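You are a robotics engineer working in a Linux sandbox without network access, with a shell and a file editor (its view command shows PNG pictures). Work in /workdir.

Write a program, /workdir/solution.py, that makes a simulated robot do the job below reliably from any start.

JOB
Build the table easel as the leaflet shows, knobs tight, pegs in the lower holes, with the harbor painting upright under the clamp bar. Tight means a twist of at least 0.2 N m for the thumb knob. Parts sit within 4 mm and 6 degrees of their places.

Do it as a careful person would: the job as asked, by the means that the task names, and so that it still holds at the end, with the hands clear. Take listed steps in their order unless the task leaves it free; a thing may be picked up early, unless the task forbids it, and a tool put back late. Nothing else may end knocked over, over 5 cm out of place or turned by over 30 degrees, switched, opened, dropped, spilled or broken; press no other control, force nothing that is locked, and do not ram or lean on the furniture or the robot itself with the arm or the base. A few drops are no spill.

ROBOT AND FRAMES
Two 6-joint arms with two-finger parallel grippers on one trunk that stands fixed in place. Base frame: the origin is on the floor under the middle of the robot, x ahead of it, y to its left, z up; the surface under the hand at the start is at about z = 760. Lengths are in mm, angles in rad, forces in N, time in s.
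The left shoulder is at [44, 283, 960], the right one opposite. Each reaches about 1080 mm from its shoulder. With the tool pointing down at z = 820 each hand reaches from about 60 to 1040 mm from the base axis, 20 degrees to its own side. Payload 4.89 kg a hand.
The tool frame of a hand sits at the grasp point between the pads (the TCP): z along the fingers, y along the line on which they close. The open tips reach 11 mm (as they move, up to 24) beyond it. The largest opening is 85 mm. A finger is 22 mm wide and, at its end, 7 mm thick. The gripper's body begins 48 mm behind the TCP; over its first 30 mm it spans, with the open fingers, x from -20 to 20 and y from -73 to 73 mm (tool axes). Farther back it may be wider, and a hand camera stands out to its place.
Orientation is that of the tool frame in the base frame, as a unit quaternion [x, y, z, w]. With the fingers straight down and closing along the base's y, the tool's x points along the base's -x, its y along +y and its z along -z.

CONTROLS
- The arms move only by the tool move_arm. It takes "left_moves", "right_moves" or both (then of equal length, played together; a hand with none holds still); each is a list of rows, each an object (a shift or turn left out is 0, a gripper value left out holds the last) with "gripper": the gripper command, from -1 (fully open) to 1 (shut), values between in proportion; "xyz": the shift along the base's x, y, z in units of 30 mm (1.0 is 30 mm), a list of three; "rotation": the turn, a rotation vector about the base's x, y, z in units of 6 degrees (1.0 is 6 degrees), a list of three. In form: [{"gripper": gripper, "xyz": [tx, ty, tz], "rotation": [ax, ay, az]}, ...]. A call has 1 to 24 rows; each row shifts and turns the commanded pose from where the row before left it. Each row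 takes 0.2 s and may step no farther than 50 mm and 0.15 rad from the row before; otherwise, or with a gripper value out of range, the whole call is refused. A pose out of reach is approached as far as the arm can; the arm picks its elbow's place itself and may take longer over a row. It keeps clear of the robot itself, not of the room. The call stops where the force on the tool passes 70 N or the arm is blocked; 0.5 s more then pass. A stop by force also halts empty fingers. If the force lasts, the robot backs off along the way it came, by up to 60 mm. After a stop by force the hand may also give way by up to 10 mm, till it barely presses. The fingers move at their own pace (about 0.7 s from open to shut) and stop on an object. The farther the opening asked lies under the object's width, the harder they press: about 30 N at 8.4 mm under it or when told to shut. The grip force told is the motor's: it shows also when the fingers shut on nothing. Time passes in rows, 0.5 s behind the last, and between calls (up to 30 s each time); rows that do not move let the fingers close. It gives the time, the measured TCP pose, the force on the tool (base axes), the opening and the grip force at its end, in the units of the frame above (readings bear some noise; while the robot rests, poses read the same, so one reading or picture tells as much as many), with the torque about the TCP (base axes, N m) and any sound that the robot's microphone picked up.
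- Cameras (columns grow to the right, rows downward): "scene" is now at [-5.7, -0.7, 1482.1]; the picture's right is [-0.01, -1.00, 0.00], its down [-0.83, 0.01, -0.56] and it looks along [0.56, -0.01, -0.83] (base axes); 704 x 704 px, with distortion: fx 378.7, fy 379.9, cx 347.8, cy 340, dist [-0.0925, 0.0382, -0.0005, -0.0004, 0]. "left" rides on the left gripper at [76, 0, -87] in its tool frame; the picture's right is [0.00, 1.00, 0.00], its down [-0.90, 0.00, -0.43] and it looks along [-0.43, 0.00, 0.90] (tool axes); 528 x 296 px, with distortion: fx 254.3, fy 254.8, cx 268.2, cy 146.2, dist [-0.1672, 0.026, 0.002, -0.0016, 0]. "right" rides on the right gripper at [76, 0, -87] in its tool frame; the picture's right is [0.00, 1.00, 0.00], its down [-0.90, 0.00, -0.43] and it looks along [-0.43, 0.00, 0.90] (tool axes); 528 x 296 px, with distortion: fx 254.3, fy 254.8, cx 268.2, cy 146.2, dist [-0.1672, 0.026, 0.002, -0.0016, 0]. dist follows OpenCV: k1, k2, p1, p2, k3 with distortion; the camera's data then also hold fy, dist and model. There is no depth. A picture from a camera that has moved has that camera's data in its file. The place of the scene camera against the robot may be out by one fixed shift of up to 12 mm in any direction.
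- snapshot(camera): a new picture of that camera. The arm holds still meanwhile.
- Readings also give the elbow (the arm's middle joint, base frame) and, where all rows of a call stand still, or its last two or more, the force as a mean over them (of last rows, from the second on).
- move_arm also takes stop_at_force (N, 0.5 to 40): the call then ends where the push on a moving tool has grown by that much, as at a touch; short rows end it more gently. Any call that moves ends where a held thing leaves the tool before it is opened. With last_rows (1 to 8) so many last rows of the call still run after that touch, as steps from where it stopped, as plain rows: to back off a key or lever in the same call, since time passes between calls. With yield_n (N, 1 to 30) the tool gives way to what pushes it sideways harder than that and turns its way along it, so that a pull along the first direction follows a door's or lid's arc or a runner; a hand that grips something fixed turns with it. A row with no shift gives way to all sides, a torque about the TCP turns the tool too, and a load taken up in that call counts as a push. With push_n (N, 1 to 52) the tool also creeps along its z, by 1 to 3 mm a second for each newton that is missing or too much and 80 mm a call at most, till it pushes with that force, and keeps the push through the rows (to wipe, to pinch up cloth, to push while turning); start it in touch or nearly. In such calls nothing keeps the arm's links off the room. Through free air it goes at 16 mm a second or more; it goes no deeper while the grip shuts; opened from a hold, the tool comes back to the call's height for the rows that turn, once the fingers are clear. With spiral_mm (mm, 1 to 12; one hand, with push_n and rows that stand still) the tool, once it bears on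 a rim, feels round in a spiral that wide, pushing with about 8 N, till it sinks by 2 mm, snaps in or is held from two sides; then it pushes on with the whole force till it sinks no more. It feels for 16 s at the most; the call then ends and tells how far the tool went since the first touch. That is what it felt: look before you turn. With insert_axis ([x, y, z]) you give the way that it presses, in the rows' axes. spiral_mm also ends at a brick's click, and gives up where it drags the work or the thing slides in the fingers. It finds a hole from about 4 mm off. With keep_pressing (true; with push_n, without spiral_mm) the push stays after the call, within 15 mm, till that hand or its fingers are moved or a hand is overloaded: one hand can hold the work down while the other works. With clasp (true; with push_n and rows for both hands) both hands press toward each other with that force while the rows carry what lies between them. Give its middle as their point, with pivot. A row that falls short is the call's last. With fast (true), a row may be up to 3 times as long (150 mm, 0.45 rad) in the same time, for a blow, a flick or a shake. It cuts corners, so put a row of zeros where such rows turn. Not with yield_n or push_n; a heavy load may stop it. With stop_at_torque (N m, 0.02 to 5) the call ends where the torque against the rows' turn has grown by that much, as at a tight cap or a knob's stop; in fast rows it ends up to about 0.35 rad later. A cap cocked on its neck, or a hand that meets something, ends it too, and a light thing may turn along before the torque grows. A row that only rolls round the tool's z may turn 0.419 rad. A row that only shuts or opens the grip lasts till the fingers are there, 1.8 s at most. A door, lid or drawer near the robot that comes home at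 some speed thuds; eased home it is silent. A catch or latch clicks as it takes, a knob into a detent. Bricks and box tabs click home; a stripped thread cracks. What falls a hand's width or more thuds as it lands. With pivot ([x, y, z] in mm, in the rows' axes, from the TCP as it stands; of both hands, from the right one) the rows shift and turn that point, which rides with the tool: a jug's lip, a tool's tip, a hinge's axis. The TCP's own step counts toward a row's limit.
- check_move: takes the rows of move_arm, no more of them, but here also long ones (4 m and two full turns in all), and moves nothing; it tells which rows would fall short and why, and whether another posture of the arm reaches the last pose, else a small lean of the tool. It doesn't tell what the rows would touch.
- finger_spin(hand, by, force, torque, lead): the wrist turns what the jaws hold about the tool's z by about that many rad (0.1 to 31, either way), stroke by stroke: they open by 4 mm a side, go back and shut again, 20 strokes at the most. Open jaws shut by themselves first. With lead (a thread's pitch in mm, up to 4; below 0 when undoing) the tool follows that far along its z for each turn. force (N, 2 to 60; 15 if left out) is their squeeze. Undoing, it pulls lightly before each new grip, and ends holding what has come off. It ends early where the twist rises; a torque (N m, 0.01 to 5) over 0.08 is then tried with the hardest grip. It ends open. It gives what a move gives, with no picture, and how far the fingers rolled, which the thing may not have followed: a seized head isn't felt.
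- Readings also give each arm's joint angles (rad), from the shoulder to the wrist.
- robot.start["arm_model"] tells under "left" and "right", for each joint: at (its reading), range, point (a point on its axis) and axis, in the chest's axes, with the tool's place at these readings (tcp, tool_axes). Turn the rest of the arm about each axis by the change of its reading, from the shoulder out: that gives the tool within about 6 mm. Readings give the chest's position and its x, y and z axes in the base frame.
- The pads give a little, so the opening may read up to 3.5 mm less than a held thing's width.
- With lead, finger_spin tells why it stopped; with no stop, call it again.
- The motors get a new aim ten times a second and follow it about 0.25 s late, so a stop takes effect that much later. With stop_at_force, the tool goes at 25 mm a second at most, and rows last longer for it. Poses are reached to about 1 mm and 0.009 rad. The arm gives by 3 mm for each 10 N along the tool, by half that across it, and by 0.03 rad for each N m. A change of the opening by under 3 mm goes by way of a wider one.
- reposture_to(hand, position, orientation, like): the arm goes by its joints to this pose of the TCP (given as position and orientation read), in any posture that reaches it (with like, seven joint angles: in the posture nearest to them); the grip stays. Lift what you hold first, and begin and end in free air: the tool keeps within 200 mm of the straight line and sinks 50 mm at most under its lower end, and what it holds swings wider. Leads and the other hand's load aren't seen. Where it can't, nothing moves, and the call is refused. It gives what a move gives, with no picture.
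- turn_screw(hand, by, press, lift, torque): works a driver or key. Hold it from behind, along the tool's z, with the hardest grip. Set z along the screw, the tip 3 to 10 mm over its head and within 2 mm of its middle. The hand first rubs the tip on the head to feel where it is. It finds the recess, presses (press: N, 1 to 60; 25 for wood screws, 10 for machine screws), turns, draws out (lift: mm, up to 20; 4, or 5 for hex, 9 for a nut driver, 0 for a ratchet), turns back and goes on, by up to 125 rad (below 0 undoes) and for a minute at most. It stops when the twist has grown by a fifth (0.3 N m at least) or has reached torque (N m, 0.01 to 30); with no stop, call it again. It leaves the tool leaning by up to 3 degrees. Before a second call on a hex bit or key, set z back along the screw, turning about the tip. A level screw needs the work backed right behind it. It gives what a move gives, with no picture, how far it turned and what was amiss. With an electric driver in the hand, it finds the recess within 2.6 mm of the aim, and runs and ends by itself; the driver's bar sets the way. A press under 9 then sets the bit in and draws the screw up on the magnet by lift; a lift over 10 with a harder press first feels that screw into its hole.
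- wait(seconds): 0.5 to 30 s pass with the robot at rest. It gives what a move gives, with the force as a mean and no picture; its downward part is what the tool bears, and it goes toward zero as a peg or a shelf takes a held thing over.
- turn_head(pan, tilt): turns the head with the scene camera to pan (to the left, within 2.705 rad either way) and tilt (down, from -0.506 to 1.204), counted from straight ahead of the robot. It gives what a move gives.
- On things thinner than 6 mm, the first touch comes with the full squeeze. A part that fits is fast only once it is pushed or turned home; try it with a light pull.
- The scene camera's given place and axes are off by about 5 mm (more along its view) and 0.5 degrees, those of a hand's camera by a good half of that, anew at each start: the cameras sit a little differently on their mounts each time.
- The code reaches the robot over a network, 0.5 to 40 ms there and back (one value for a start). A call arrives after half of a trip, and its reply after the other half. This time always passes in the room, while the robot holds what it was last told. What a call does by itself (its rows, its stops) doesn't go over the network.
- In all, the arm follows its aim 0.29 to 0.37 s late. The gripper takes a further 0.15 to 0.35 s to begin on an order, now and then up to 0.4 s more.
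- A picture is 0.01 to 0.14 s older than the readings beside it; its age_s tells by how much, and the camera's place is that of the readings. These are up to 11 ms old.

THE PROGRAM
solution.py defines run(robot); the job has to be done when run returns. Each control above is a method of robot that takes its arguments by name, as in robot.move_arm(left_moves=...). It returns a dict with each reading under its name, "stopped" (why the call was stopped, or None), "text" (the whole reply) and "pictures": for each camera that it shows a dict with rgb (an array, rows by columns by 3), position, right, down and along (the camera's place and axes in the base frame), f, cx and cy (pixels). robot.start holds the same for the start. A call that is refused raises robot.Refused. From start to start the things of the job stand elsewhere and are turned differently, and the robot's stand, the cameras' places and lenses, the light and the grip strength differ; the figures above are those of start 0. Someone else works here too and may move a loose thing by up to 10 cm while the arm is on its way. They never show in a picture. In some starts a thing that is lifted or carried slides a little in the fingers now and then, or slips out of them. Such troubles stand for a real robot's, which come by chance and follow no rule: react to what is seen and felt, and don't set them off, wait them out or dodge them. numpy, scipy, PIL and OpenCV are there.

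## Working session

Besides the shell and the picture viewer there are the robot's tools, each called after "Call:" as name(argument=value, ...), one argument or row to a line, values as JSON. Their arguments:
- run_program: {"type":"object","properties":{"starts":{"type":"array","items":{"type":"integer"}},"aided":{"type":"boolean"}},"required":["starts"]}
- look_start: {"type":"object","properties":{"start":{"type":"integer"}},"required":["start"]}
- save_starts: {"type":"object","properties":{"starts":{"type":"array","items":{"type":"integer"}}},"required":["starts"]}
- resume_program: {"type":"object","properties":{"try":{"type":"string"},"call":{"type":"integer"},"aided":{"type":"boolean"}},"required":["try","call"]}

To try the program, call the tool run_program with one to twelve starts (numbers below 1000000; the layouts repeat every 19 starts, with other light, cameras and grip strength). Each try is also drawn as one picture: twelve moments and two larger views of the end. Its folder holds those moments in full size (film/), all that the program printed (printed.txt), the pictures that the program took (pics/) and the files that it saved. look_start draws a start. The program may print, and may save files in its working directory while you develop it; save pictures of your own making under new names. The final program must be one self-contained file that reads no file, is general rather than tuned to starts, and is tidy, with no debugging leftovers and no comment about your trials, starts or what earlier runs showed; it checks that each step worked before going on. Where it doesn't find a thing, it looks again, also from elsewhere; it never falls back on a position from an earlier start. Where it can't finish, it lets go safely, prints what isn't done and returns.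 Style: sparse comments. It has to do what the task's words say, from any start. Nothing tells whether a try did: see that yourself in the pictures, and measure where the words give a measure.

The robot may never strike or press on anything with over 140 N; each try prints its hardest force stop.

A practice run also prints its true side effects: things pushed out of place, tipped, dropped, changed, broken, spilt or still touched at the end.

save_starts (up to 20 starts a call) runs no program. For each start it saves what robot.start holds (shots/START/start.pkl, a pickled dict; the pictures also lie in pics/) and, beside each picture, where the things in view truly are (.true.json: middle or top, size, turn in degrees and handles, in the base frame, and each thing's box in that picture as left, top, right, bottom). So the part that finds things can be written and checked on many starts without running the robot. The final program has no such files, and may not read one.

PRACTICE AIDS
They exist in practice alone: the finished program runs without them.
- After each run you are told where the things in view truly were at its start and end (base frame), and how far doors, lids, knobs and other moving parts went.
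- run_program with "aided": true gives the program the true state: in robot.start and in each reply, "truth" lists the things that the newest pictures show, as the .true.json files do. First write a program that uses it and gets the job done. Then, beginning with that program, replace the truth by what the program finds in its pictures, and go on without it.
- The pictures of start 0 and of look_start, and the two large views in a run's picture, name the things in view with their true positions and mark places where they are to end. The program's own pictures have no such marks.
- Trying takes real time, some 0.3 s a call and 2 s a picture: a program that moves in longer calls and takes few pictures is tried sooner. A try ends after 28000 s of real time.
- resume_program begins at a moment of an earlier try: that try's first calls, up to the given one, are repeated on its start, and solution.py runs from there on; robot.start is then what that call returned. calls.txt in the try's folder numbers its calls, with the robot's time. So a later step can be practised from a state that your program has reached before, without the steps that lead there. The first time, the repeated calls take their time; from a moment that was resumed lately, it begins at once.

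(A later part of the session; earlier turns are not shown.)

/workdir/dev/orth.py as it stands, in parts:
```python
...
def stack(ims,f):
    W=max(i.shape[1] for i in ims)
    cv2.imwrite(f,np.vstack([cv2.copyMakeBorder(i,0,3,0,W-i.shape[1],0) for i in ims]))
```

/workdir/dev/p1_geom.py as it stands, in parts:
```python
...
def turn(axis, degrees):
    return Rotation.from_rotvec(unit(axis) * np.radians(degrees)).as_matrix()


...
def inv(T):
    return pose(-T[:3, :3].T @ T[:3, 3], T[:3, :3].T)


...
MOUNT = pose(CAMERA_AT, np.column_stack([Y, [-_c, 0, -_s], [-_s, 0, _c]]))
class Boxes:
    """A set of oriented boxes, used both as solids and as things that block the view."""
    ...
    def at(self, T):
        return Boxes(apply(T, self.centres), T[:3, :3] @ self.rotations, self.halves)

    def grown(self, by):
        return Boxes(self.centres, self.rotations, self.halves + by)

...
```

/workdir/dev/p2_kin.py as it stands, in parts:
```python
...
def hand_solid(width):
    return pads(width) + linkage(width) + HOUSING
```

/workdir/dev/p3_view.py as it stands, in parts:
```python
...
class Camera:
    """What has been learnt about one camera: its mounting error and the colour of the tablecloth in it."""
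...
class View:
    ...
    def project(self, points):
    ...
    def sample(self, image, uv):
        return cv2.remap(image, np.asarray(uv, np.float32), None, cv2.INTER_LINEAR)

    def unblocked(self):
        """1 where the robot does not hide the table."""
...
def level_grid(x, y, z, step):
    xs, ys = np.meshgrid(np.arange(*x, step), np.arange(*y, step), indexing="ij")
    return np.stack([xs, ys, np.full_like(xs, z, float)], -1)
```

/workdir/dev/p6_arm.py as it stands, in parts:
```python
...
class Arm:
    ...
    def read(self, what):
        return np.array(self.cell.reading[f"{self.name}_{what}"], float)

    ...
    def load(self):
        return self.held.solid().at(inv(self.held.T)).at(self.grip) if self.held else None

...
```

Call:
run_program(
  starts=[1,4,6,7,11,12,13,14,16,17,18],
)

```text
start 1: the program ran to its end; ended at 88 s after 46 calls; force stops 0; side effects: none; picture: runs/005_start1/film.png
truly, at the start (base frame, mm): easel base middle [714.0, 34.0, 779.0], turned 177.0 degrees; socket rail middle [815.0, 341.0, 796.0], turned -90.0 degrees; easel post middle [594.0, 268.0, 771.0], turned 93.0 degrees; stop peg middle [671.0, -314.0, 775.0], turned -90.0 degrees; easel post middle [688.0, 341.0, 783.0], turned -90.0 degrees; stop peg middle [671.0, -364.0, 775.0], turned -90.0 degrees; easel ledge middle [748.0, 341.0, 787.0], turned -90.0 degrees; harbor painting middle [786.0, -200.0, 782.0], turned -90.0 degrees; clamp bar middle [692.0, -200.0, 780.0], turned -90.0 degrees; top rail middle [633.0, -200.0, 787.0], turned -90.0 degrees; thumb knob middle [615.0, -442.0, 770.0], turned -152.0 degrees; thumb knob middle [773.0, -314.0, 778.0], turned 6.0 degrees; easel knob board middle [728.0, -250.0,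 770.0], turned -90.0 degrees; easel post board middle [726.0, 341.0, 768.0], turned -90.0 degrees; watercolour set lid middle [984.0, -325.0, 779.0], turned to -0.0 degrees (shut 0.0, open 184.0); empty half pan middle [945.0, -435.0, 767.0], turned -108.0 degrees
truly, at the end (base frame, mm): easel base middle [714.0, 34.0, 779.0], turned 177.0 degrees; socket rail middle [815.0, 341.0, 796.0], turned -90.0 degrees; easel post middle [594.0, 268.0, 771.0], turned 93.0 degrees; stop peg middle [671.0, -314.0, 775.0], turned -90.0 degrees; easel post middle [688.0, 341.0, 783.0], turned -90.0 degrees; stop peg middle [671.0, -364.0, 775.0], turned -90.0 degrees; easel ledge middle [748.0, 341.0, 787.0], turned -90.0 degrees; harbor painting middle [786.0, -200.0, 782.0], turned -90.0 degrees; clamp bar middle [692.0, -200.0, 780.0], turned -90.0 degrees; top rail middle [633.0, -200.0, 787.0], turned -90.0 degrees; thumb knob middle [615.0, -442.0, 770.0], turned -152.0 degrees; thumb knob middle [773.0, -314.0, 778.0], turned 6.0 degrees; easel post board middle [726.0, 341.0, 768.0], turned -90.0 degrees; easel knob board middle [728.0, -250.0, 770.0], turned -90.0 degrees
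truly, parts that move: watercolour set lid turns from 0 (shut) to 184 (open) degrees: -0 at the start, -0 to -0 on the way, -0 at the end
122.01661038398743 2.46380301

start 4: the program ran to its end; ended at 90 s after 46 calls; force stops 0; side effects: none; picture: runs/005_start4/film.png
truly, at the start (base frame, mm): easel base middle [733.0, 52.0, 779.0], turned -92.0 degrees; socket rail middle [816.0, 350.0, 796.0], turned -90.0 degrees; easel post middle [602.0, 420.0, 773.0], turned -99.0 degrees; stop peg middle [671.0, -314.0, 775.0], turned -90.0 degrees; easel post middle [690.0, 350.0, 783.0], turned -90.0 degrees; stop peg middle [671.0, -364.0, 775.0], turned -90.0 degrees; easel ledge middle [750.0, 350.0, 787.0], turned -90.0 degrees; harbor painting middle [786.0, -200.0, 782.0], turned -90.0 degrees; clamp bar middle [692.0, -200.0, 780.0], turned -90.0 degrees; top rail middle [642.0, -178.0, 783.0], turned 85.0 degrees; thumb knob middle [593.0, -353.0, 770.0], turned 141.0 degrees; thumb knob middle [767.0, -479.0, 770.0], turned 144.0 degrees; easel knob board middle [728.0, -250.0, 770.0], turned -90.0 degrees; easel post board middle [728.0, 350.0, 768.0], turned -90.0 degrees; easel leaflet middle [972.0, 50.0, 895.0], turned -90.0 degrees
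truly, at the end (base frame, mm): easel base middle [733.0, 52.0, 779.0], turned -92.0 degrees; socket rail middle [816.0, 350.0, 796.0], turned -90.0 degrees; easel post middle [602.0, 420.0, 773.0], turned -99.0 degrees; stop peg middle [671.0, -314.0, 775.0], turned -90.0 degrees; easel post middle [690.0, 350.0, 783.0], turned -90.0 degrees; stop peg middle [671.0, -364.0, 775.0], turned -90.0 degrees; easel ledge middle [750.0, 350.0, 787.0], turned -90.0 degrees; harbor painting middle [786.0, -200.0, 782.0], turned -90.0 degrees; clamp bar middle [692.0, -200.0, 780.0], turned -90.0 degrees; top rail middle [642.0, -178.0, 783.0], turned 85.0 degrees; thumb knob middle [593.0, -353.0, 770.0], turned 141.0 degrees; thumb knob middle [767.0, -479.0, 770.0], turned 144.0 degrees; easel post board middle [728.0, 350.0, 768.0], turned -90.0 degrees; easel knob board middle [728.0, -250.0, 770.0], turned -90.0 degrees
truly, parts that move: watercolour set lid turns from 0 (shut) to 184 (open) degrees: -0 at the start, -0 to -0 on the way, -0 at the end
112.11435985565186 2.24466236

start 6: the program ran to its end; ended at 87 s after 46 calls; force stops 0; side effects: none; picture: runs/005_start6/film.png
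truly, at the start (base frame, mm): easel base middle [705.0, 100.0, 779.0], turned -90.0 degrees; socket rail middle [758.0, 398.0, 796.0], turned -88.0 degrees; easel post middle [577.0, 391.0, 783.0], turned -88.0 degrees; stop peg middle [621.0, -264.0, 775.0], turned -90.0 degrees; easel post middle [631.0, 393.0, 783.0], turned -88.0 degrees; stop peg middle [621.0, -314.0, 775.0], turned -90.0 degrees; easel ledge middle [691.0, 396.0, 787.0], turned -88.0 degrees; harbor painting middle [736.0, -150.0, 782.0], turned -90.0 degrees; clamp bar middle [642.0, -150.0, 780.0], turned -90.0 degrees; top rail middle [632.0, -382.0, 771.0], turned -176.0 degrees; thumb knob middle [579.0, -187.0, 778.0], turned -175.0 degrees; thumb knob middle [552.0, -23.0, 770.0], turned -84.0 degrees; easel knob board middle [678.0, -200.0, 770.0], turned -90.0 degrees; easel post board middle [669.0, 395.0, 768.0], turned -88.0 degrees; easel leaflet middle [922.0, 100.0, 895.0], turned -90.0 degrees
truly, at the end (base frame, mm): easel base middle [705.0, 100.0, 779.0], turned -90.0 degrees; socket rail middle [758.0, 398.0, 796.0], turned -88.0 degrees; easel post middle [577.0, 391.0, 783.0], turned -88.0 degrees; stop peg middle [621.0, -264.0, 775.0], turned -90.0 degrees; easel post middle [631.0, 393.0, 783.0], turned -88.0 degrees; stop peg middle [621.0, -314.0, 775.0], turned -90.0 degrees; easel ledge middle [691.0, 396.0, 787.0], turned -88.0 degrees; harbor painting middle [736.0, -150.0, 782.0], turned -90.0 degrees; clamp bar middle [642.0, -150.0, 780.0], turned -90.0 degrees; top rail middle [632.0, -382.0, 771.0], turned -176.0 degrees; thumb knob middle [579.0, -187.0, 778.0], turned -175.0 degrees; thumb knob middle [552.0, -23.0, 770.0], turned -84.0 degrees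; easel post board middle [669.0, 395.0, 768.0], turned -88.0 degrees; easel knob board middle [678.0, -200.0, 770.0], turned -90.0 degrees
truly, parts that move: watercolour set lid turns from 0 (shut) to 184 (open) degrees: -0 at the start, -0 to -0 on the way, -0 at the end
120.00059938430786 2.377019985

start 7: the program ran to its end; ended at 88 s after 46 calls; force stops 0; side effects: none; picture: runs/005_start7/film.png
truly, at the start (base frame, mm): easel base middle [712.0, 66.0, 779.0], turned -176.0 degrees; socket rail middle [812.0, 347.0, 796.0], turned -95.0 degrees; easel post middle [605.0, 366.0, 776.0], turned -100.0 degrees; stop peg middle [671.0, -314.0, 775.0], turned -90.0 degrees; easel post middle [686.0, 358.0, 783.0], turned -95.0 degrees; stop peg middle [671.0, -364.0, 775.0], turned -90.0 degrees; easel ledge middle [746.0, 353.0, 787.0], turned -95.0 degrees; harbor painting middle [786.0, -200.0, 782.0], turned -90.0 degrees; clamp bar middle [692.0, -200.0, 780.0], turned -90.0 degrees; top rail middle [633.0, -200.0, 787.0], turned -90.0 degrees; thumb knob middle [705.0, -70.0, 770.0], turned -53.0 degrees; thumb knob middle [760.0, -384.0, 778.0], turned 83.0 degrees; easel post board middle [724.0, 355.0, 768.0], turned -95.0 degrees; easel knob board middle [728.0, -250.0, 770.0], turned -90.0 degrees; easel leaflet middle [972.0, 50.0, 895.0], turned -90.0 degrees
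truly, at the end (base frame, mm): easel base middle [712.0, 66.0, 779.0], turned -176.0 degrees; socket rail middle [812.0, 347.0, 796.0], turned -95.0 degrees; easel post middle [605.0, 366.0, 776.0], turned -100.0 degrees; stop peg middle [671.0, -314.0, 775.0], turned -90.0 degrees; easel post middle [686.0, 358.0, 783.0], turned -95.0 degrees; stop peg middle [671.0, -364.0, 775.0], turned -90.0 degrees; easel ledge middle [746.0, 353.0, 787.0], turned -95.0 degrees; harbor painting middle [786.0, -200.0, 782.0], turned -90.0 degrees; clamp bar middle [692.0, -200.0, 780.0], turned -90.0 degrees; top rail middle [633.0, -200.0, 787.0], turned -90.0 degrees; thumb knob middle [705.0, -70.0, 770.0], turned -53.0 degrees; thumb knob middle [760.0, -384.0, 778.0], turned 83.0 degrees; easel post board middle [724.0, 355.0, 768.0], turned -95.0 degrees; easel knob board middle [728.0, -250.0, 770.0], turned -90.0 degrees
truly, parts that move: watercolour set lid turns from 0 (shut) to 184 (open) degrees: -0 at the start, -0 to -0 on the way, -0 at the end
118.37299823760986 2.384113858

start 11: the program ran to its end; ended at 89 s after 46 calls; force stops 0; side effects: none; picture: runs/005_start11/film.png
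truly, at the start (base frame, mm): easel base middle [705.0, 50.0, 779.0], turned -90.0 degrees; socket rail middle [763.0, 358.0, 796.0], turned -92.0 degrees; easel post middle [583.0, 363.0, 783.0], turned -92.0 degrees; stop peg middle [621.0, -314.0, 775.0], turned -90.0 degrees; easel post middle [637.0, 362.0, 783.0], turned -92.0 degrees; stop peg middle [621.0, -364.0, 775.0], turned -90.0 degrees; easel ledge middle [697.0, 360.0, 787.0], turned -92.0 degrees; harbor painting middle [736.0, -200.0, 782.0], turned -90.0 degrees; clamp bar middle [718.0, -452.0, 767.0], turned -164.0 degrees; top rail middle [573.0, -100.0, 782.0], turned 104.0 degrees; thumb knob middle [758.0, -308.0, 778.0], turned 47.0 degrees; thumb knob middle [643.0, -184.0, 778.0], turned -81.0 degrees; easel knob board middle [678.0, -250.0, 770.0], turned -90.0 degrees; easel post board middle [675.0, 360.0, 768.0], turned -92.0 degrees
truly, at the end (base frame, mm): easel base middle [705.0, 50.0, 779.0], turned -90.0 degrees; socket rail middle [763.0, 358.0, 796.0], turned -92.0 degrees; easel post middle [583.0, 363.0, 783.0], turned -92.0 degrees; stop peg middle [621.0, -314.0, 775.0], turned -90.0 degrees; easel post middle [637.0, 362.0, 783.0], turned -92.0 degrees; stop peg middle [621.0, -364.0, 775.0], turned -90.0 degrees; easel ledge middle [697.0, 360.0, 787.0], turned -92.0 degrees; harbor painting middle [736.0, -200.0, 782.0], turned -90.0 degrees; clamp bar middle [718.0, -452.0, 767.0], turned -164.0 degrees; top rail middle [573.0, -100.0, 782.0], turned 104.0 degrees; thumb knob middle [758.0, -308.0, 778.0], turned 47.0 degrees; thumb knob middle [643.0, -184.0, 778.0], turned -81.0 degrees; easel post board middle [675.0, 360.0, 768.0], turned -92.0 degrees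; easel knob board middle [678.0, -250.0, 770.0], turned -90.0 degrees
truly, parts that move: watercolour set lid turns from 0 (shut) to 184 (open) degrees: -0 at the start, -0 to -0 on the way, -0 at the end
105.55988430976868 2.219619343

start 12: the program ran to its end; ended at 86 s after 46 calls; force stops 0; side effects: none; picture: runs/005_start12/film.png
truly, at the start (base frame, mm): easel base middle [745.0, -3.0, 779.0], turned -90.0 degrees; socket rail middle [815.0, 319.0, 796.0], turned -92.0 degrees; easel post middle [635.0, 325.0, 783.0], turned -92.0 degrees; stop peg middle [671.0, -364.0, 775.0], turned -90.0 degrees; easel post middle [689.0, 323.0, 783.0], turned -92.0 degrees; stop peg middle [671.0, -414.0, 775.0], turned -90.0 degrees; easel ledge middle [749.0, 321.0, 787.0], turned -92.0 degrees; harbor painting middle [786.0, -250.0, 782.0], turned -90.0 degrees; clamp bar middle [692.0, -250.0, 780.0], turned -90.0 degrees; top rail middle [586.0, -351.0, 774.0], turned -87.0 degrees; thumb knob middle [746.0, -357.0, 778.0], turned -88.0 degrees; thumb knob middle [616.0, -129.0, 770.0], turned -163.0 degrees; easel knob board middle [728.0, -300.0, 770.0], turned -90.0 degrees; easel post board middle [727.0, 322.0, 768.0], turned -92.0 degrees
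truly, at the end (base frame, mm): easel base middle [745.0, -3.0, 779.0], turned -90.0 degrees; socket rail middle [815.0, 319.0, 796.0], turned -92.0 degrees; easel post middle [635.0, 325.0, 783.0], turned -92.0 degrees; stop peg middle [671.0, -364.0, 775.0], turned -90.0 degrees; easel post middle [689.0, 323.0, 783.0], turned -92.0 degrees; stop peg middle [671.0, -414.0, 775.0], turned -90.0 degrees; easel ledge middle [749.0, 321.0, 787.0], turned -92.0 degrees; harbor painting middle [786.0, -250.0, 782.0], turned -90.0 degrees; clamp bar middle [692.0, -250.0, 780.0], turned -90.0 degrees; top rail middle [586.0, -351.0, 774.0], turned -87.0 degrees; thumb knob middle [746.0, -357.0, 778.0], turned -88.0 degrees; thumb knob middle [616.0, -129.0, 770.0], turned -163.0 degrees; easel post board middle [727.0, 322.0, 768.0], turned -92.0 degrees; easel knob board middle [728.0, -300.0, 770.0], turned -90.0 degrees
truly, parts that move: watercolour set lid turns from 0 (shut) to 184 (open) degrees: -0 at the start, -0 to -0 on the way, -0 at the end
108.44238519668579 2.21873451

start 13: the program ran to its end; ended at 88 s after 46 calls; force stops 0; side effects: none; picture: runs/005_start13/film.png
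truly, at the start (base frame, mm): easel base middle [739.0, 91.0, 779.0], turned -92.0 degrees; socket rail middle [805.0, 414.0, 796.0], turned -90.0 degrees; easel post middle [604.0, 443.0, 780.0], turned 79.0 degrees; stop peg middle [671.0, -264.0, 775.0], turned -90.0 degrees; easel post middle [678.0, 413.0, 783.0], turned -90.0 degrees; stop peg middle [671.0, -314.0, 775.0], turned -90.0 degrees; easel ledge middle [738.0, 414.0, 787.0], turned -90.0 degrees; harbor painting middle [786.0, -150.0, 782.0], turned -90.0 degrees; clamp bar middle [692.0, -150.0, 780.0], turned -90.0 degrees; top rail middle [633.0, -150.0, 787.0], turned -90.0 degrees; thumb knob middle [769.0, -376.0, 770.0], turned -175.0 degrees; thumb knob middle [779.0, -276.0, 778.0], turned -136.0 degrees; easel knob board middle [728.0, -200.0, 770.0], turned -90.0 degrees; easel post board middle [716.0, 414.0, 768.0], turned -90.0 degrees
truly, at the end (base frame, mm): easel base middle [739.0, 91.0, 779.0], turned -92.0 degrees; socket rail middle [805.0, 414.0, 796.0], turned -90.0 degrees; easel post middle [604.0, 443.0, 780.0], turned 79.0 degrees; stop peg middle [671.0, -264.0, 775.0], turned -90.0 degrees; easel post middle [678.0, 413.0, 783.0], turned -90.0 degrees; stop peg middle [671.0, -314.0, 775.0], turned -90.0 degrees; easel ledge middle [738.0, 414.0, 787.0], turned -90.0 degrees; harbor painting middle [786.0, -150.0, 782.0], turned -90.0 degrees; clamp bar middle [692.0, -150.0, 780.0], turned -90.0 degrees; top rail middle [633.0, -150.0, 787.0], turned -90.0 degrees; thumb knob middle [769.0, -376.0, 770.0], turned -175.0 degrees; thumb knob middle [779.0, -276.0, 778.0], turned -136.0 degrees; easel post board middle [716.0, 414.0, 768.0], turned -90.0 degrees
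truly, parts that move: watercolour set lid turns from 0 (shut) to 184 (open) degrees: -0 at the start, -0 to -0 on the way, -0 at the end
119.02349734306335 2.410888607

start 14: the program ran to its end; ended at 89 s after 46 calls; force stops 0; side effects: none; picture: runs/005_start14/film.png
truly, at the start (base frame, mm): easel base middle [722.0, 106.0, 779.0], turned -89.0 degrees; socket rail middle [828.0, 491.0, 796.0], turned 94.0 degrees; easel post middle [630.0, 426.0, 783.0], turned -86.0 degrees; stop peg middle [671.0, -264.0, 775.0], turned -90.0 degrees; easel post middle [684.0, 429.0, 783.0], turned -86.0 degrees; stop peg middle [671.0, -314.0, 775.0], turned -90.0 degrees; easel ledge middle [743.0, 433.0, 787.0], turned -86.0 degrees; harbor painting middle [786.0, -150.0, 782.0], turned -90.0 degrees; clamp bar middle [839.0, -386.0, 772.0], turned -22.0 degrees; top rail middle [593.0, -207.0, 775.0], turned -94.0 degrees; thumb knob middle [676.0, -102.0, 778.0], turned 154.0 degrees; thumb knob middle [803.0, -298.0, 778.0], turned -172.0 degrees; easel knob board middle [728.0, -200.0, 770.0], turned -90.0 degrees; easel post board middle [721.0, 431.0, 768.0], turned -86.0 degrees; empty half pan middle [945.0, -385.0, 767.0], turned -108.0 degrees
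truly, at the end (base frame, mm): easel base middle [722.0, 106.0, 779.0], turned -89.0 degrees; socket rail middle [828.0, 491.0, 796.0], turned 94.0 degrees; easel post middle [630.0, 426.0, 783.0], turned -86.0 degrees; stop peg middle [671.0, -264.0, 775.0], turned -90.0 degrees; easel post middle [684.0, 429.0, 783.0], turned -86.0 degrees; stop peg middle [671.0, -314.0, 775.0], turned -90.0 degrees; easel ledge middle [743.0, 433.0, 787.0], turned -86.0 degrees; harbor painting middle [786.0, -150.0, 782.0], turned -90.0 degrees; clamp bar middle [839.0, -386.0, 772.0], turned -22.0 degrees; top rail middle [593.0, -207.0, 775.0], turned -94.0 degrees; thumb knob middle [676.0, -102.0, 778.0], turned 154.0 degrees; thumb knob middle [803.0, -298.0, 778.0], turned -172.0 degrees; easel post board middle [721.0, 431.0, 768.0], turned -86.0 degrees
truly, parts that move: watercolour set lid turns from 0 (shut) to 184 (open) degrees: -0 at the start, -0 to -0 on the way, -0 at the end
112.20657777786255 2.21171945

start 16: the program ran to its end; ended at 87 s after 46 calls; force stops 0; side effects: none; picture: runs/005_start16/film.png
truly, at the start (base frame, mm): easel base middle [749.0, 10.0, 779.0], turned -89.0 degrees; socket rail middle [816.0, 300.0, 796.0], turned -90.0 degrees; easel post middle [601.0, 302.0, 772.0], turned 87.0 degrees; stop peg middle [671.0, -364.0, 775.0], turned -90.0 degrees; easel post middle [690.0, 300.0, 783.0], turned -90.0 degrees; stop peg middle [671.0, -414.0, 775.0], turned -90.0 degrees; easel ledge middle [750.0, 300.0, 787.0], turned -90.0 degrees; harbor painting middle [786.0, -250.0, 782.0], turned -90.0 degrees; clamp bar middle [647.0, -259.0, 775.0], turned -21.0 degrees; top rail middle [809.0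, -475.0, 772.0], turned 12.0 degrees; thumb knob middle [583.0, -350.0, 773.0], turned -87.0 degrees; thumb knob middle [616.0, -114.0, 770.0], turned 27.0 degrees; easel knob board middle [728.0, -300.0, 770.0], turned -90.0 degrees; easel post board middle [728.0, 300.0, 768.0], turned -90.0 degrees
truly, at the end (base frame, mm): easel base middle [749.0, 10.0, 779.0], turned -89.0 degrees; socket rail middle [816.0, 300.0, 796.0], turned -90.0 degrees; easel post middle [601.0, 302.0, 772.0], turned 87.0 degrees; stop peg middle [671.0, -364.0, 775.0], turned -90.0 degrees; easel post middle [690.0, 300.0, 783.0], turned -90.0 degrees; stop peg middle [671.0, -414.0, 775.0], turned -90.0 degrees; easel ledge middle [750.0, 300.0, 787.0], turned -90.0 degrees; harbor painting middle [786.0, -250.0, 782.0], turned -90.0 degrees; clamp bar middle [647.0, -259.0, 775.0], turned -21.0 degrees; top rail middle [809.0, -475.0, 772.0], turned 12.0 degrees; thumb knob middle [583.0, -350.0, 773.0], turned -87.0 degrees; thumb knob middle [616.0, -114.0, 770.0], turned 27.0 degrees; easel knob board middle [728.0, -300.0, 770.0], turned -90.0 degrees; easel post board middle [728.0, 300.0, 768.0], turned -90.0 degrees
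truly, parts that move: watercolour set lid turns from 0 (shut) to 184 (open) degrees: -0 at the start, -0 to -0 on the way, -0 at the end
103.23352074623108 2.234812321

start 17: the program ran to its end; ended at 87 s after 46 calls; force stops 0; side effects: none; picture: runs/005_start17/film.png
truly, at the start (base frame, mm): easel base middle [750.0, 66.0, 779.0], turned -90.0 degrees; socket rail middle [812.0, 377.0, 796.0], turned -87.0 degrees; easel post middle [606.0, 227.0, 772.0], turned -76.0 degrees; stop peg middle [671.0, -314.0, 775.0], turned -90.0 degrees; easel post middle [685.0, 371.0, 783.0], turned -87.0 degrees; stop peg middle [671.0, -364.0, 775.0], turned -90.0 degrees; easel ledge middle [745.0, 374.0, 787.0], turned -87.0 degrees; harbor painting middle [786.0, -200.0, 782.0], turned -90.0 degrees; clamp bar middle [775.0, -451.0, 767.0], turned 173.0 degrees; top rail middle [603.0, -175.0, 778.0], turned 104.0 degrees; thumb knob middle [595.0, -287.0, 770.0], turned -129.0 degrees; thumb knob middle [650.0, -446.0, 770.0], turned 159.0 degrees; easel knob board middle [728.0, -250.0, 770.0], turned -90.0 degrees; easel post board middle [723.0, 373.0, 768.0], turned -87.0 degrees
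truly, at the end (base frame, mm): easel base middle [750.0, 66.0, 779.0], turned -90.0 degrees; socket rail middle [812.0, 377.0, 796.0], turned -87.0 degrees; easel post middle [606.0, 227.0, 772.0], turned -76.0 degrees; stop peg middle [671.0, -314.0, 775.0], turned -90.0 degrees; easel post middle [685.0, 371.0, 783.0], turned -87.0 degrees; stop peg middle [671.0, -364.0, 775.0], turned -90.0 degrees; easel ledge middle [745.0, 374.0, 787.0], turned -87.0 degrees; harbor painting middle [786.0, -200.0, 782.0], turned -90.0 degrees; clamp bar middle [775.0, -451.0, 767.0], turned 173.0 degrees; top rail middle [603.0, -175.0, 778.0], turned 104.0 degrees; thumb knob middle [595.0, -287.0, 770.0], turned -129.0 degrees; thumb knob middle [650.0, -446.0, 770.0], turned 159.0 degrees; easel post board middle [723.0, 373.0, 768.0], turned -87.0 degrees; easel knob board middle [728.0, -250.0, 770.0], turned -90.0 degrees
truly, parts that move: watercolour set lid turns from 0 (shut) to 184 (open) degrees: -0 at the start, -0 to -0 on the way, -0 at the end
111.68842935562134 2.155952511

start 18: the program ran to its end; ended at 88 s after 46 calls; force stops 0; side effects: none; picture: runs/005_start18/film.png
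truly, at the start (base frame, mm): easel base middle [661.0, -57.0, 779.0], turned 98.0 degrees; socket rail middle [766.0, 250.0, 796.0], turned -90.0 degrees; easel post middle [564.0, 220.0, 779.0], turned -74.0 degrees; stop peg middle [621.0, -414.0, 775.0], turned -90.0 degrees; easel post middle [640.0, 250.0, 783.0], turned -90.0 degrees; stop peg middle [621.0, -464.0, 775.0], turned -90.0 degrees; easel ledge middle [700.0, 250.0, 787.0], turned -90.0 degrees; harbor painting middle [736.0, -300.0, 782.0], turned -90.0 degrees; clamp bar middle [642.0, -300.0, 780.0], turned -90.0 degrees; top rail middle [570.0, -341.0, 785.0], turned -92.0 degrees; thumb knob middle [693.0, -532.0, 770.0], turned 152.0 degrees; thumb knob middle [566.0, -455.0, 778.0], turned 167.0 degrees; easel knob board middle [678.0, -350.0, 770.0], turned -90.0 degrees; easel post board middle [678.0, 250.0, 768.0], turned -90.0 degrees; easel leaflet middle [922.0, -50.0, 895.0], turned -90.0 degrees; watercolour set lid middle [934.0, -425.0, 779.0], turned to -0.0 degrees (shut 0.0, open 184.0)
truly, at the end (base frame, mm): easel base middle [661.0, -57.0, 779.0], turned 98.0 degrees; socket rail middle [766.0, 250.0, 796.0], turned -90.0 degrees; easel post middle [564.0, 220.0, 779.0], turned -74.0 degrees; stop peg middle [621.0, -414.0, 775.0], turned -90.0 degrees; easel post middle [640.0, 250.0, 783.0], turned -90.0 degrees; stop peg middle [621.0, -464.0, 775.0], turned -90.0 degrees; easel ledge middle [700.0, 250.0, 787.0], turned -90.0 degrees; harbor painting middle [736.0, -300.0, 782.0], turned -90.0 degrees; clamp bar middle [642.0, -300.0, 780.0], turned -90.0 degrees; top rail middle [570.0, -341.0, 785.0], turned -92.0 degrees; thumb knob middle [693.0, -532.0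, 770.0], turned 152.0 degrees; thumb knob middle [566.0, -455.0, 778.0], turned 167.0 degrees; easel knob board middle [678.0, -350.0, 770.0], turned -90.0 degrees; easel post board middle [678.0, 250.0, 768.0], turned -90.0 degrees
truly, parts that move: watercolour set lid turns from 0 (shut) to 184 (open) degrees: -0 at the start, -0 to -0 on the way, -0 at the end
100.79114031791687 2.189636985
```

```bash
ls /workdir/runs
```

```text
002_start0
003_start0
004_start0
005_start1
005_start11
005_start12
005_start13
005_start14
005_start16
005_start17
005_start18
005_start4
005_start6
005_start7
```

```bash
cd /workdir
cat > dev/data.py <<'EOF'
import sys,json,glob,pickle,time,os
G={}
src=''.join(open(f).read() for f in sorted(glob.glob('/workdir/dev/p[0-9]_*.py')))
exec(compile(src,'all','exec'),globals())
def picture(f):
    d=json.load(open(f[:-4]+'.json')); d['rgb']=cv2.imread(f)[:,:,::-1].copy(); return d
def load_run(path,skip=('000',)):
    cams={c:Camera() for c in ('left','right','scene')}; vs=[]
    for f in sorted(glob.glob(path+'/pics/*.png')):
        n,c=f.split('/')[-1][:-4].split('_')
        if n in skip: continue
        v=View(picture(f),cams[c],Boxes()); v.name=n; v.cam=c
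        if c!='scene': v.blockers=hand_solid(85).at(v.given@inv(MOUNT)).grown(1.5)
        vs.append(v)
    return cams,vs
def truth(s):
    out={}
    for c in ['scene','left','right']:
        for t in json.load(open(f'/workdir/shots/{s%19}/pics/000_{c}.true.json'))['things']: out[(t['name'],tuple(t['centre']))]=t
    return list(out.values())
def bright(im): return np.clip(255*(im/255.)**0.8*1.15,0,255).astype(np.uint8)
def tile(ims,cols,f):
    H=max(i.shape[0] for i in ims); W=max(i.shape[1] for i in ims)
    ims=[cv2.copyMakeBorder(i,0,H-i.shape[0],0,W-i.shape[1],0) for i in ims]
    while len(ims)%cols: ims.append(ims[0]*0)
    cv2.imwrite(f,np.vstack([np.hstack(ims[i:i+cols]) for i in range(0,len(ims),cols)])[:,:,::-1])
STARTS=[1,4,6,7,11,12,13,14,16,17,18]
EOF
python3 - <<'EOF'
import sys; sys.path.insert(0,'dev')
from data import *
cams,vs=load_run('runs/005_start16')
ims=[bright(v.rgb*(0.6+0.4*v.unblocked()[...,None])+[60,0,0]*(1-v.unblocked()[...,None]))[::-1,::-1] for v in vs[1:]]
for s in (6,13,14,7):
    cams,vs=load_run(f'runs/005_start{s}')
    ims.append(bright(vs[2 if s!=7 else 8].rgb)[::-1,::-1])
tile([cv2.resize(i,None,fx=.85,fy=.85,interpolation=cv2.INTER_AREA) for i in ims],4,'pics/m.png')
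EOF
```

```text
(no output)
```

View /workdir/pics/m.png

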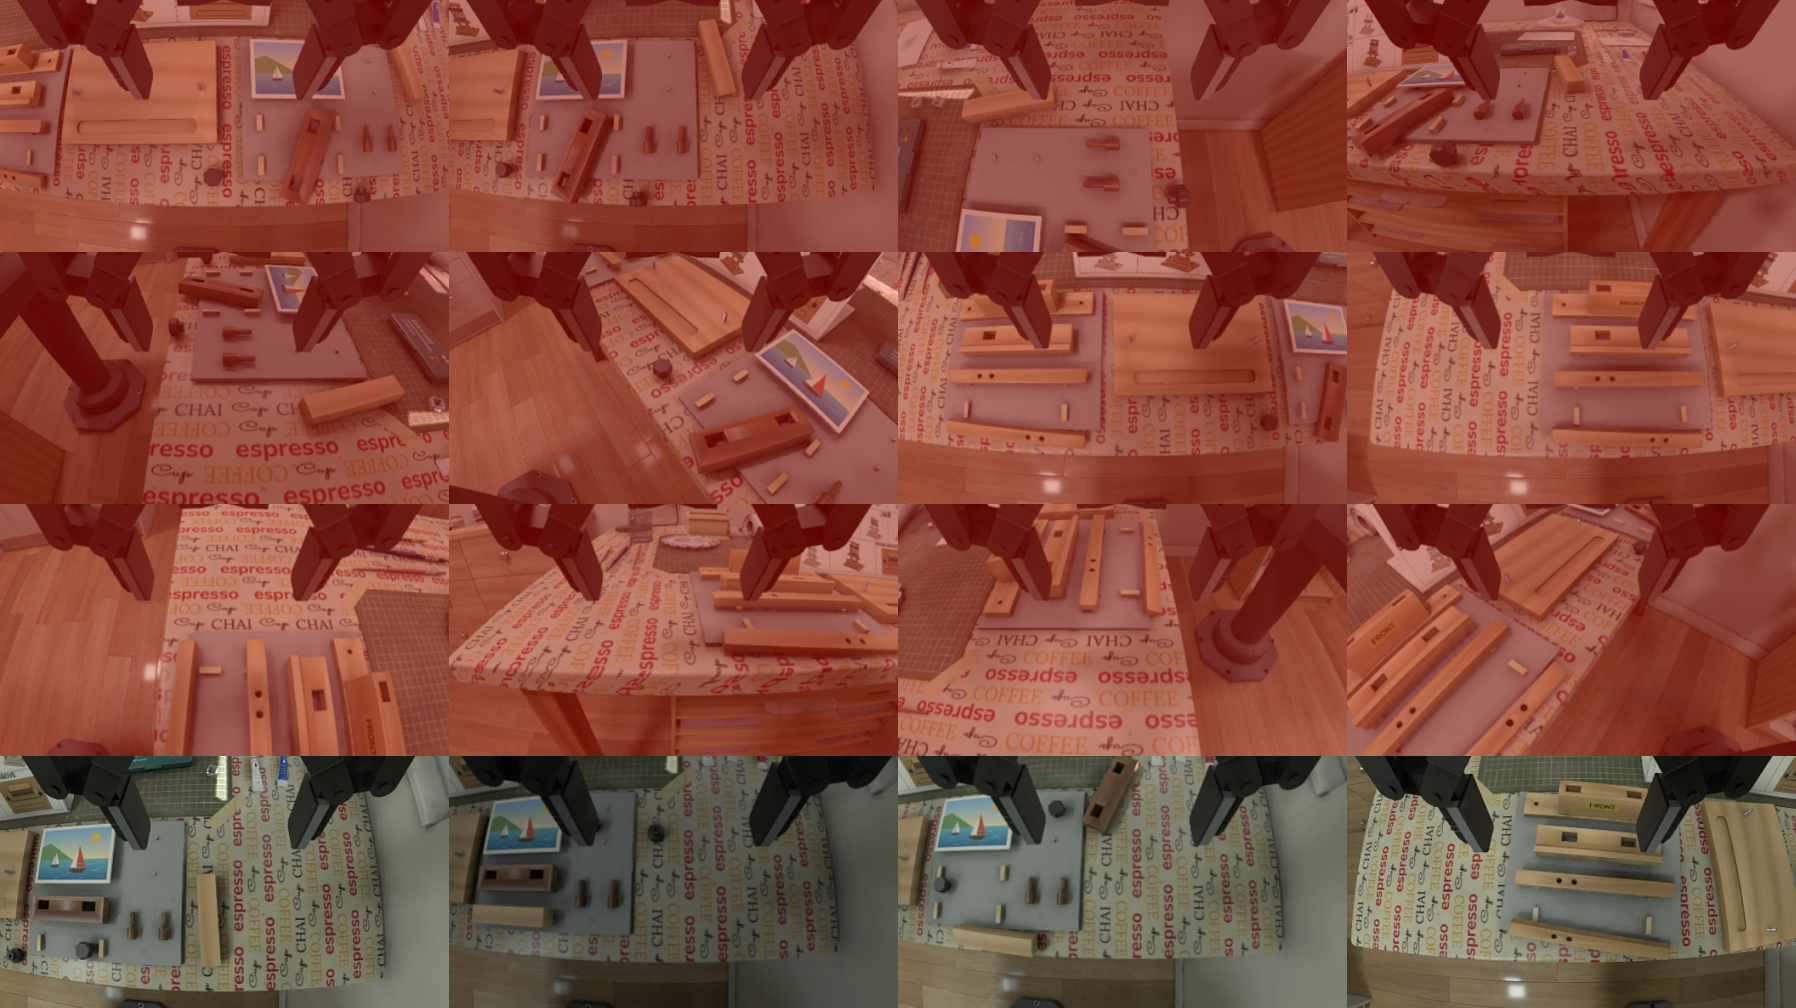

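```bash
cd /workdir; sed -i 's/v.blockers=hand_solid(85).at/v.blockers=(pads(85)+linkage(85)).at/' dev/data.py; cat > /tmp/t.py <<'EOF'
import sys; sys.path.insert(0,'/workdir/dev')
from data import *
np.set_printoptions(precision=2,suppress=True,linewidth=200)
def feat(rgb):
    l=np.log(rgb+4); return np.stack([l[...,0]-l[...,1],l[...,2]-l[...,1],l[...,1]],-1)
pts={}
for s in STARTS:
    cams,vs=load_run(f'runs/005_start{s}'); tr=truth(s)
    line=f'{s}'
    for cam in ('right','left'):
        S={}
        for v in vs:
            if v.cam!=cam: continue
            f=feat(cv2.GaussianBlur(v.rgb,(0,0),0.7))
            def add(n,P):
                uv=v.project(P)[None]; ok=(v.sample(v.unblocked(),uv)[0]>.9)&(np.linalg.norm(P-v.eye,axis=1)<480)
                S.setdefault(n,[]).append(v.sample(f,uv)[0][ok])
            y0=[t for t in tr if 'painting' in t['name']][0]['centre']
            Gd=level_grid((y0[0]-150,y0[0]+50),(y0[1]-380,y0[1]-280) if cam=='right' else (y0[1]+740,y0[1]+830),760.,3).reshape(-1,3); add('cloth',Gd)
            for t in tr:
                if 'size' not in t: continue
                c=np.array(t['centre']); R=turn(Z,t['yaw']); n=t['name']
                if n in('easel post','top rail','clamp bar','easel ledge'): add(n,c+np.linspace(-25,25,30)[:,None]*R[:,0]+[0,0,t['size'][2]/2])
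                if n=='easel base': add(n,c+np.linspace(-90,90,30)[:,None]*R[:,0])
                if n=='thumb knob': add(n,c+[0,0,6]+np.random.uniform(-5,5,(20,3))*[1,1,0])
                if n=='stop peg': add(n,c+[-11,0,4]+np.random.uniform(-3,3,(20,3))*[1,1,0])
                if n=='easel knob board': add('board',c+R@[75,5,-2]+np.random.uniform(-8,8,(20,3))*[1,1,0])
                if n=='harbor painting': add('sea',c+R@[60,-30,2]+np.random.uniform(-8,8,(20,3))*[1,1,0])
        S={k:np.vstack(x) for k,x in S.items()}
        c=S['cloth']; c=c[c[:,2]>np.median(c[:,2])]; ref=np.median(c,0)
        line+=f' {cam} cloth{ref}'
        for k,x in S.items(): pts.setdefault(k,[]).append(x-ref)
    print(line)
for k,x in pts.items():
    m=np.array([np.median(a,0) for a in x if len(a)>10]); a=np.vstack(x)
    print('%-12s'%k,'med',np.median(m,0),'lo',m.min(0),'hi',m.max(0),'p10',np.percentile(a,10,0),'p90',np.percentile(a,90,0))
EOF
python3 /tmp/t.py
```

```text
1 right cloth[-0.   -0.16  4.59] left cloth[-0.03 -0.14  4.84]
4 right cloth[-0.01 -0.19  4.6 ] left cloth[-0.02 -0.14  5.02]
6 right cloth[-0.   -0.2   4.57] left cloth[-0.03 -0.16  4.87]
7 right cloth[ 0.   -0.2   4.76] left cloth[-0.   -0.19  4.81]
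11 right cloth[-0.01 -0.14  4.54] left cloth[ 0.04 -0.17  4.93]
12 right cloth[ 0.02 -0.18  4.51] left cloth[ 0.03 -0.17  4.82]
13 right cloth[ 0.01 -0.17  4.11] left cloth[-0.01 -0.18  4.88]
14 right cloth[-0.01 -0.19  4.54] left cloth[-0.03 -0.15  4.92]
16 right cloth[ 0.03 -0.21  4.61] left cloth[-0.   -0.19  5.02]
17 right cloth[ 0.   -0.15  4.75] left cloth[-0.   -0.14  5.08]
18 right cloth[ 0.03 -0.15  4.58] left cloth[-0.03 -0.09  4.95]
cloth        med [ 0.02  0.   -0.07] lo [ 0.01 -0.   -0.11] hi [ 0.04  0.   -0.05] p10 [-0.01 -0.12 -0.46] p90 [0.3  0.04 0.05]
easel base   med [ 0.16 -0.17 -0.24] lo [ 0.13 -0.23 -0.59] hi [ 0.18 -0.1   0.17] p10 [ 0.14 -0.23 -0.49] p90 [ 0.18 -0.11  0.06]
easel post   med [ 0.2  -0.22 -0.37] lo [ 0.19 -0.28 -0.46] hi [ 0.22 -0.2  -0.06] p10 [ 0.18 -0.27 -0.55] p90 [ 0.22 -0.18 -0.19]
stop peg     med [ 0.24 -0.09 -0.87] lo [ 0.19 -0.15 -0.95] hi [ 0.29 -0.04 -0.64] p10 [ 0.12 -0.2  -1.13] p90 [ 0.31  0.04 -0.48]
easel ledge  med [ 0.2  -0.23 -0.29] lo [ 0.18 -0.28 -0.41] hi [ 0.23 -0.16  0.1 ] p10 [ 0.17 -0.28 -0.5 ] p90 [ 0.23 -0.19 -0.12]
sea          med [-0.57  0.32 -0.09] lo [-0.64  0.28 -0.66] hi [-0.52  0.38  0.  ] p10 [-0.65  0.26 -0.28] p90 [-0.43  0.41  0.05]
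clamp bar    med [ 0.25 -0.13 -0.73] lo [ 0.15 -0.17 -1.4 ] hi [ 0.29  0.04 -0.44] p10 [ 0.11 -0.21 -1.  ] p90 [ 0.31  0.04 -0.31]
top rail     med [ 0.18 -0.21 -0.07] lo [ 0.15 -0.29 -0.77] hi [ 0.2  -0.15  0.07] p10 [ 0.15 -0.25 -0.64] p90 [ 0.21 -0.13  0.07]
thumb knob   med [-0.04  0.14 -1.13] lo [-0.06  0.06 -1.8 ] hi [-0.03  0.16 -0.74] p10 [-0.07  0.09 -1.63] p90 [-0.01  0.17 -0.57]
board        med [-0.06  0.13 -0.06] lo [-0.07  0.12 -0.24] hi [-0.05  0.14 -0.03] p10 [-0.07  0.12 -0.23] p90 [-0.05  0.14 -0.  ]
```

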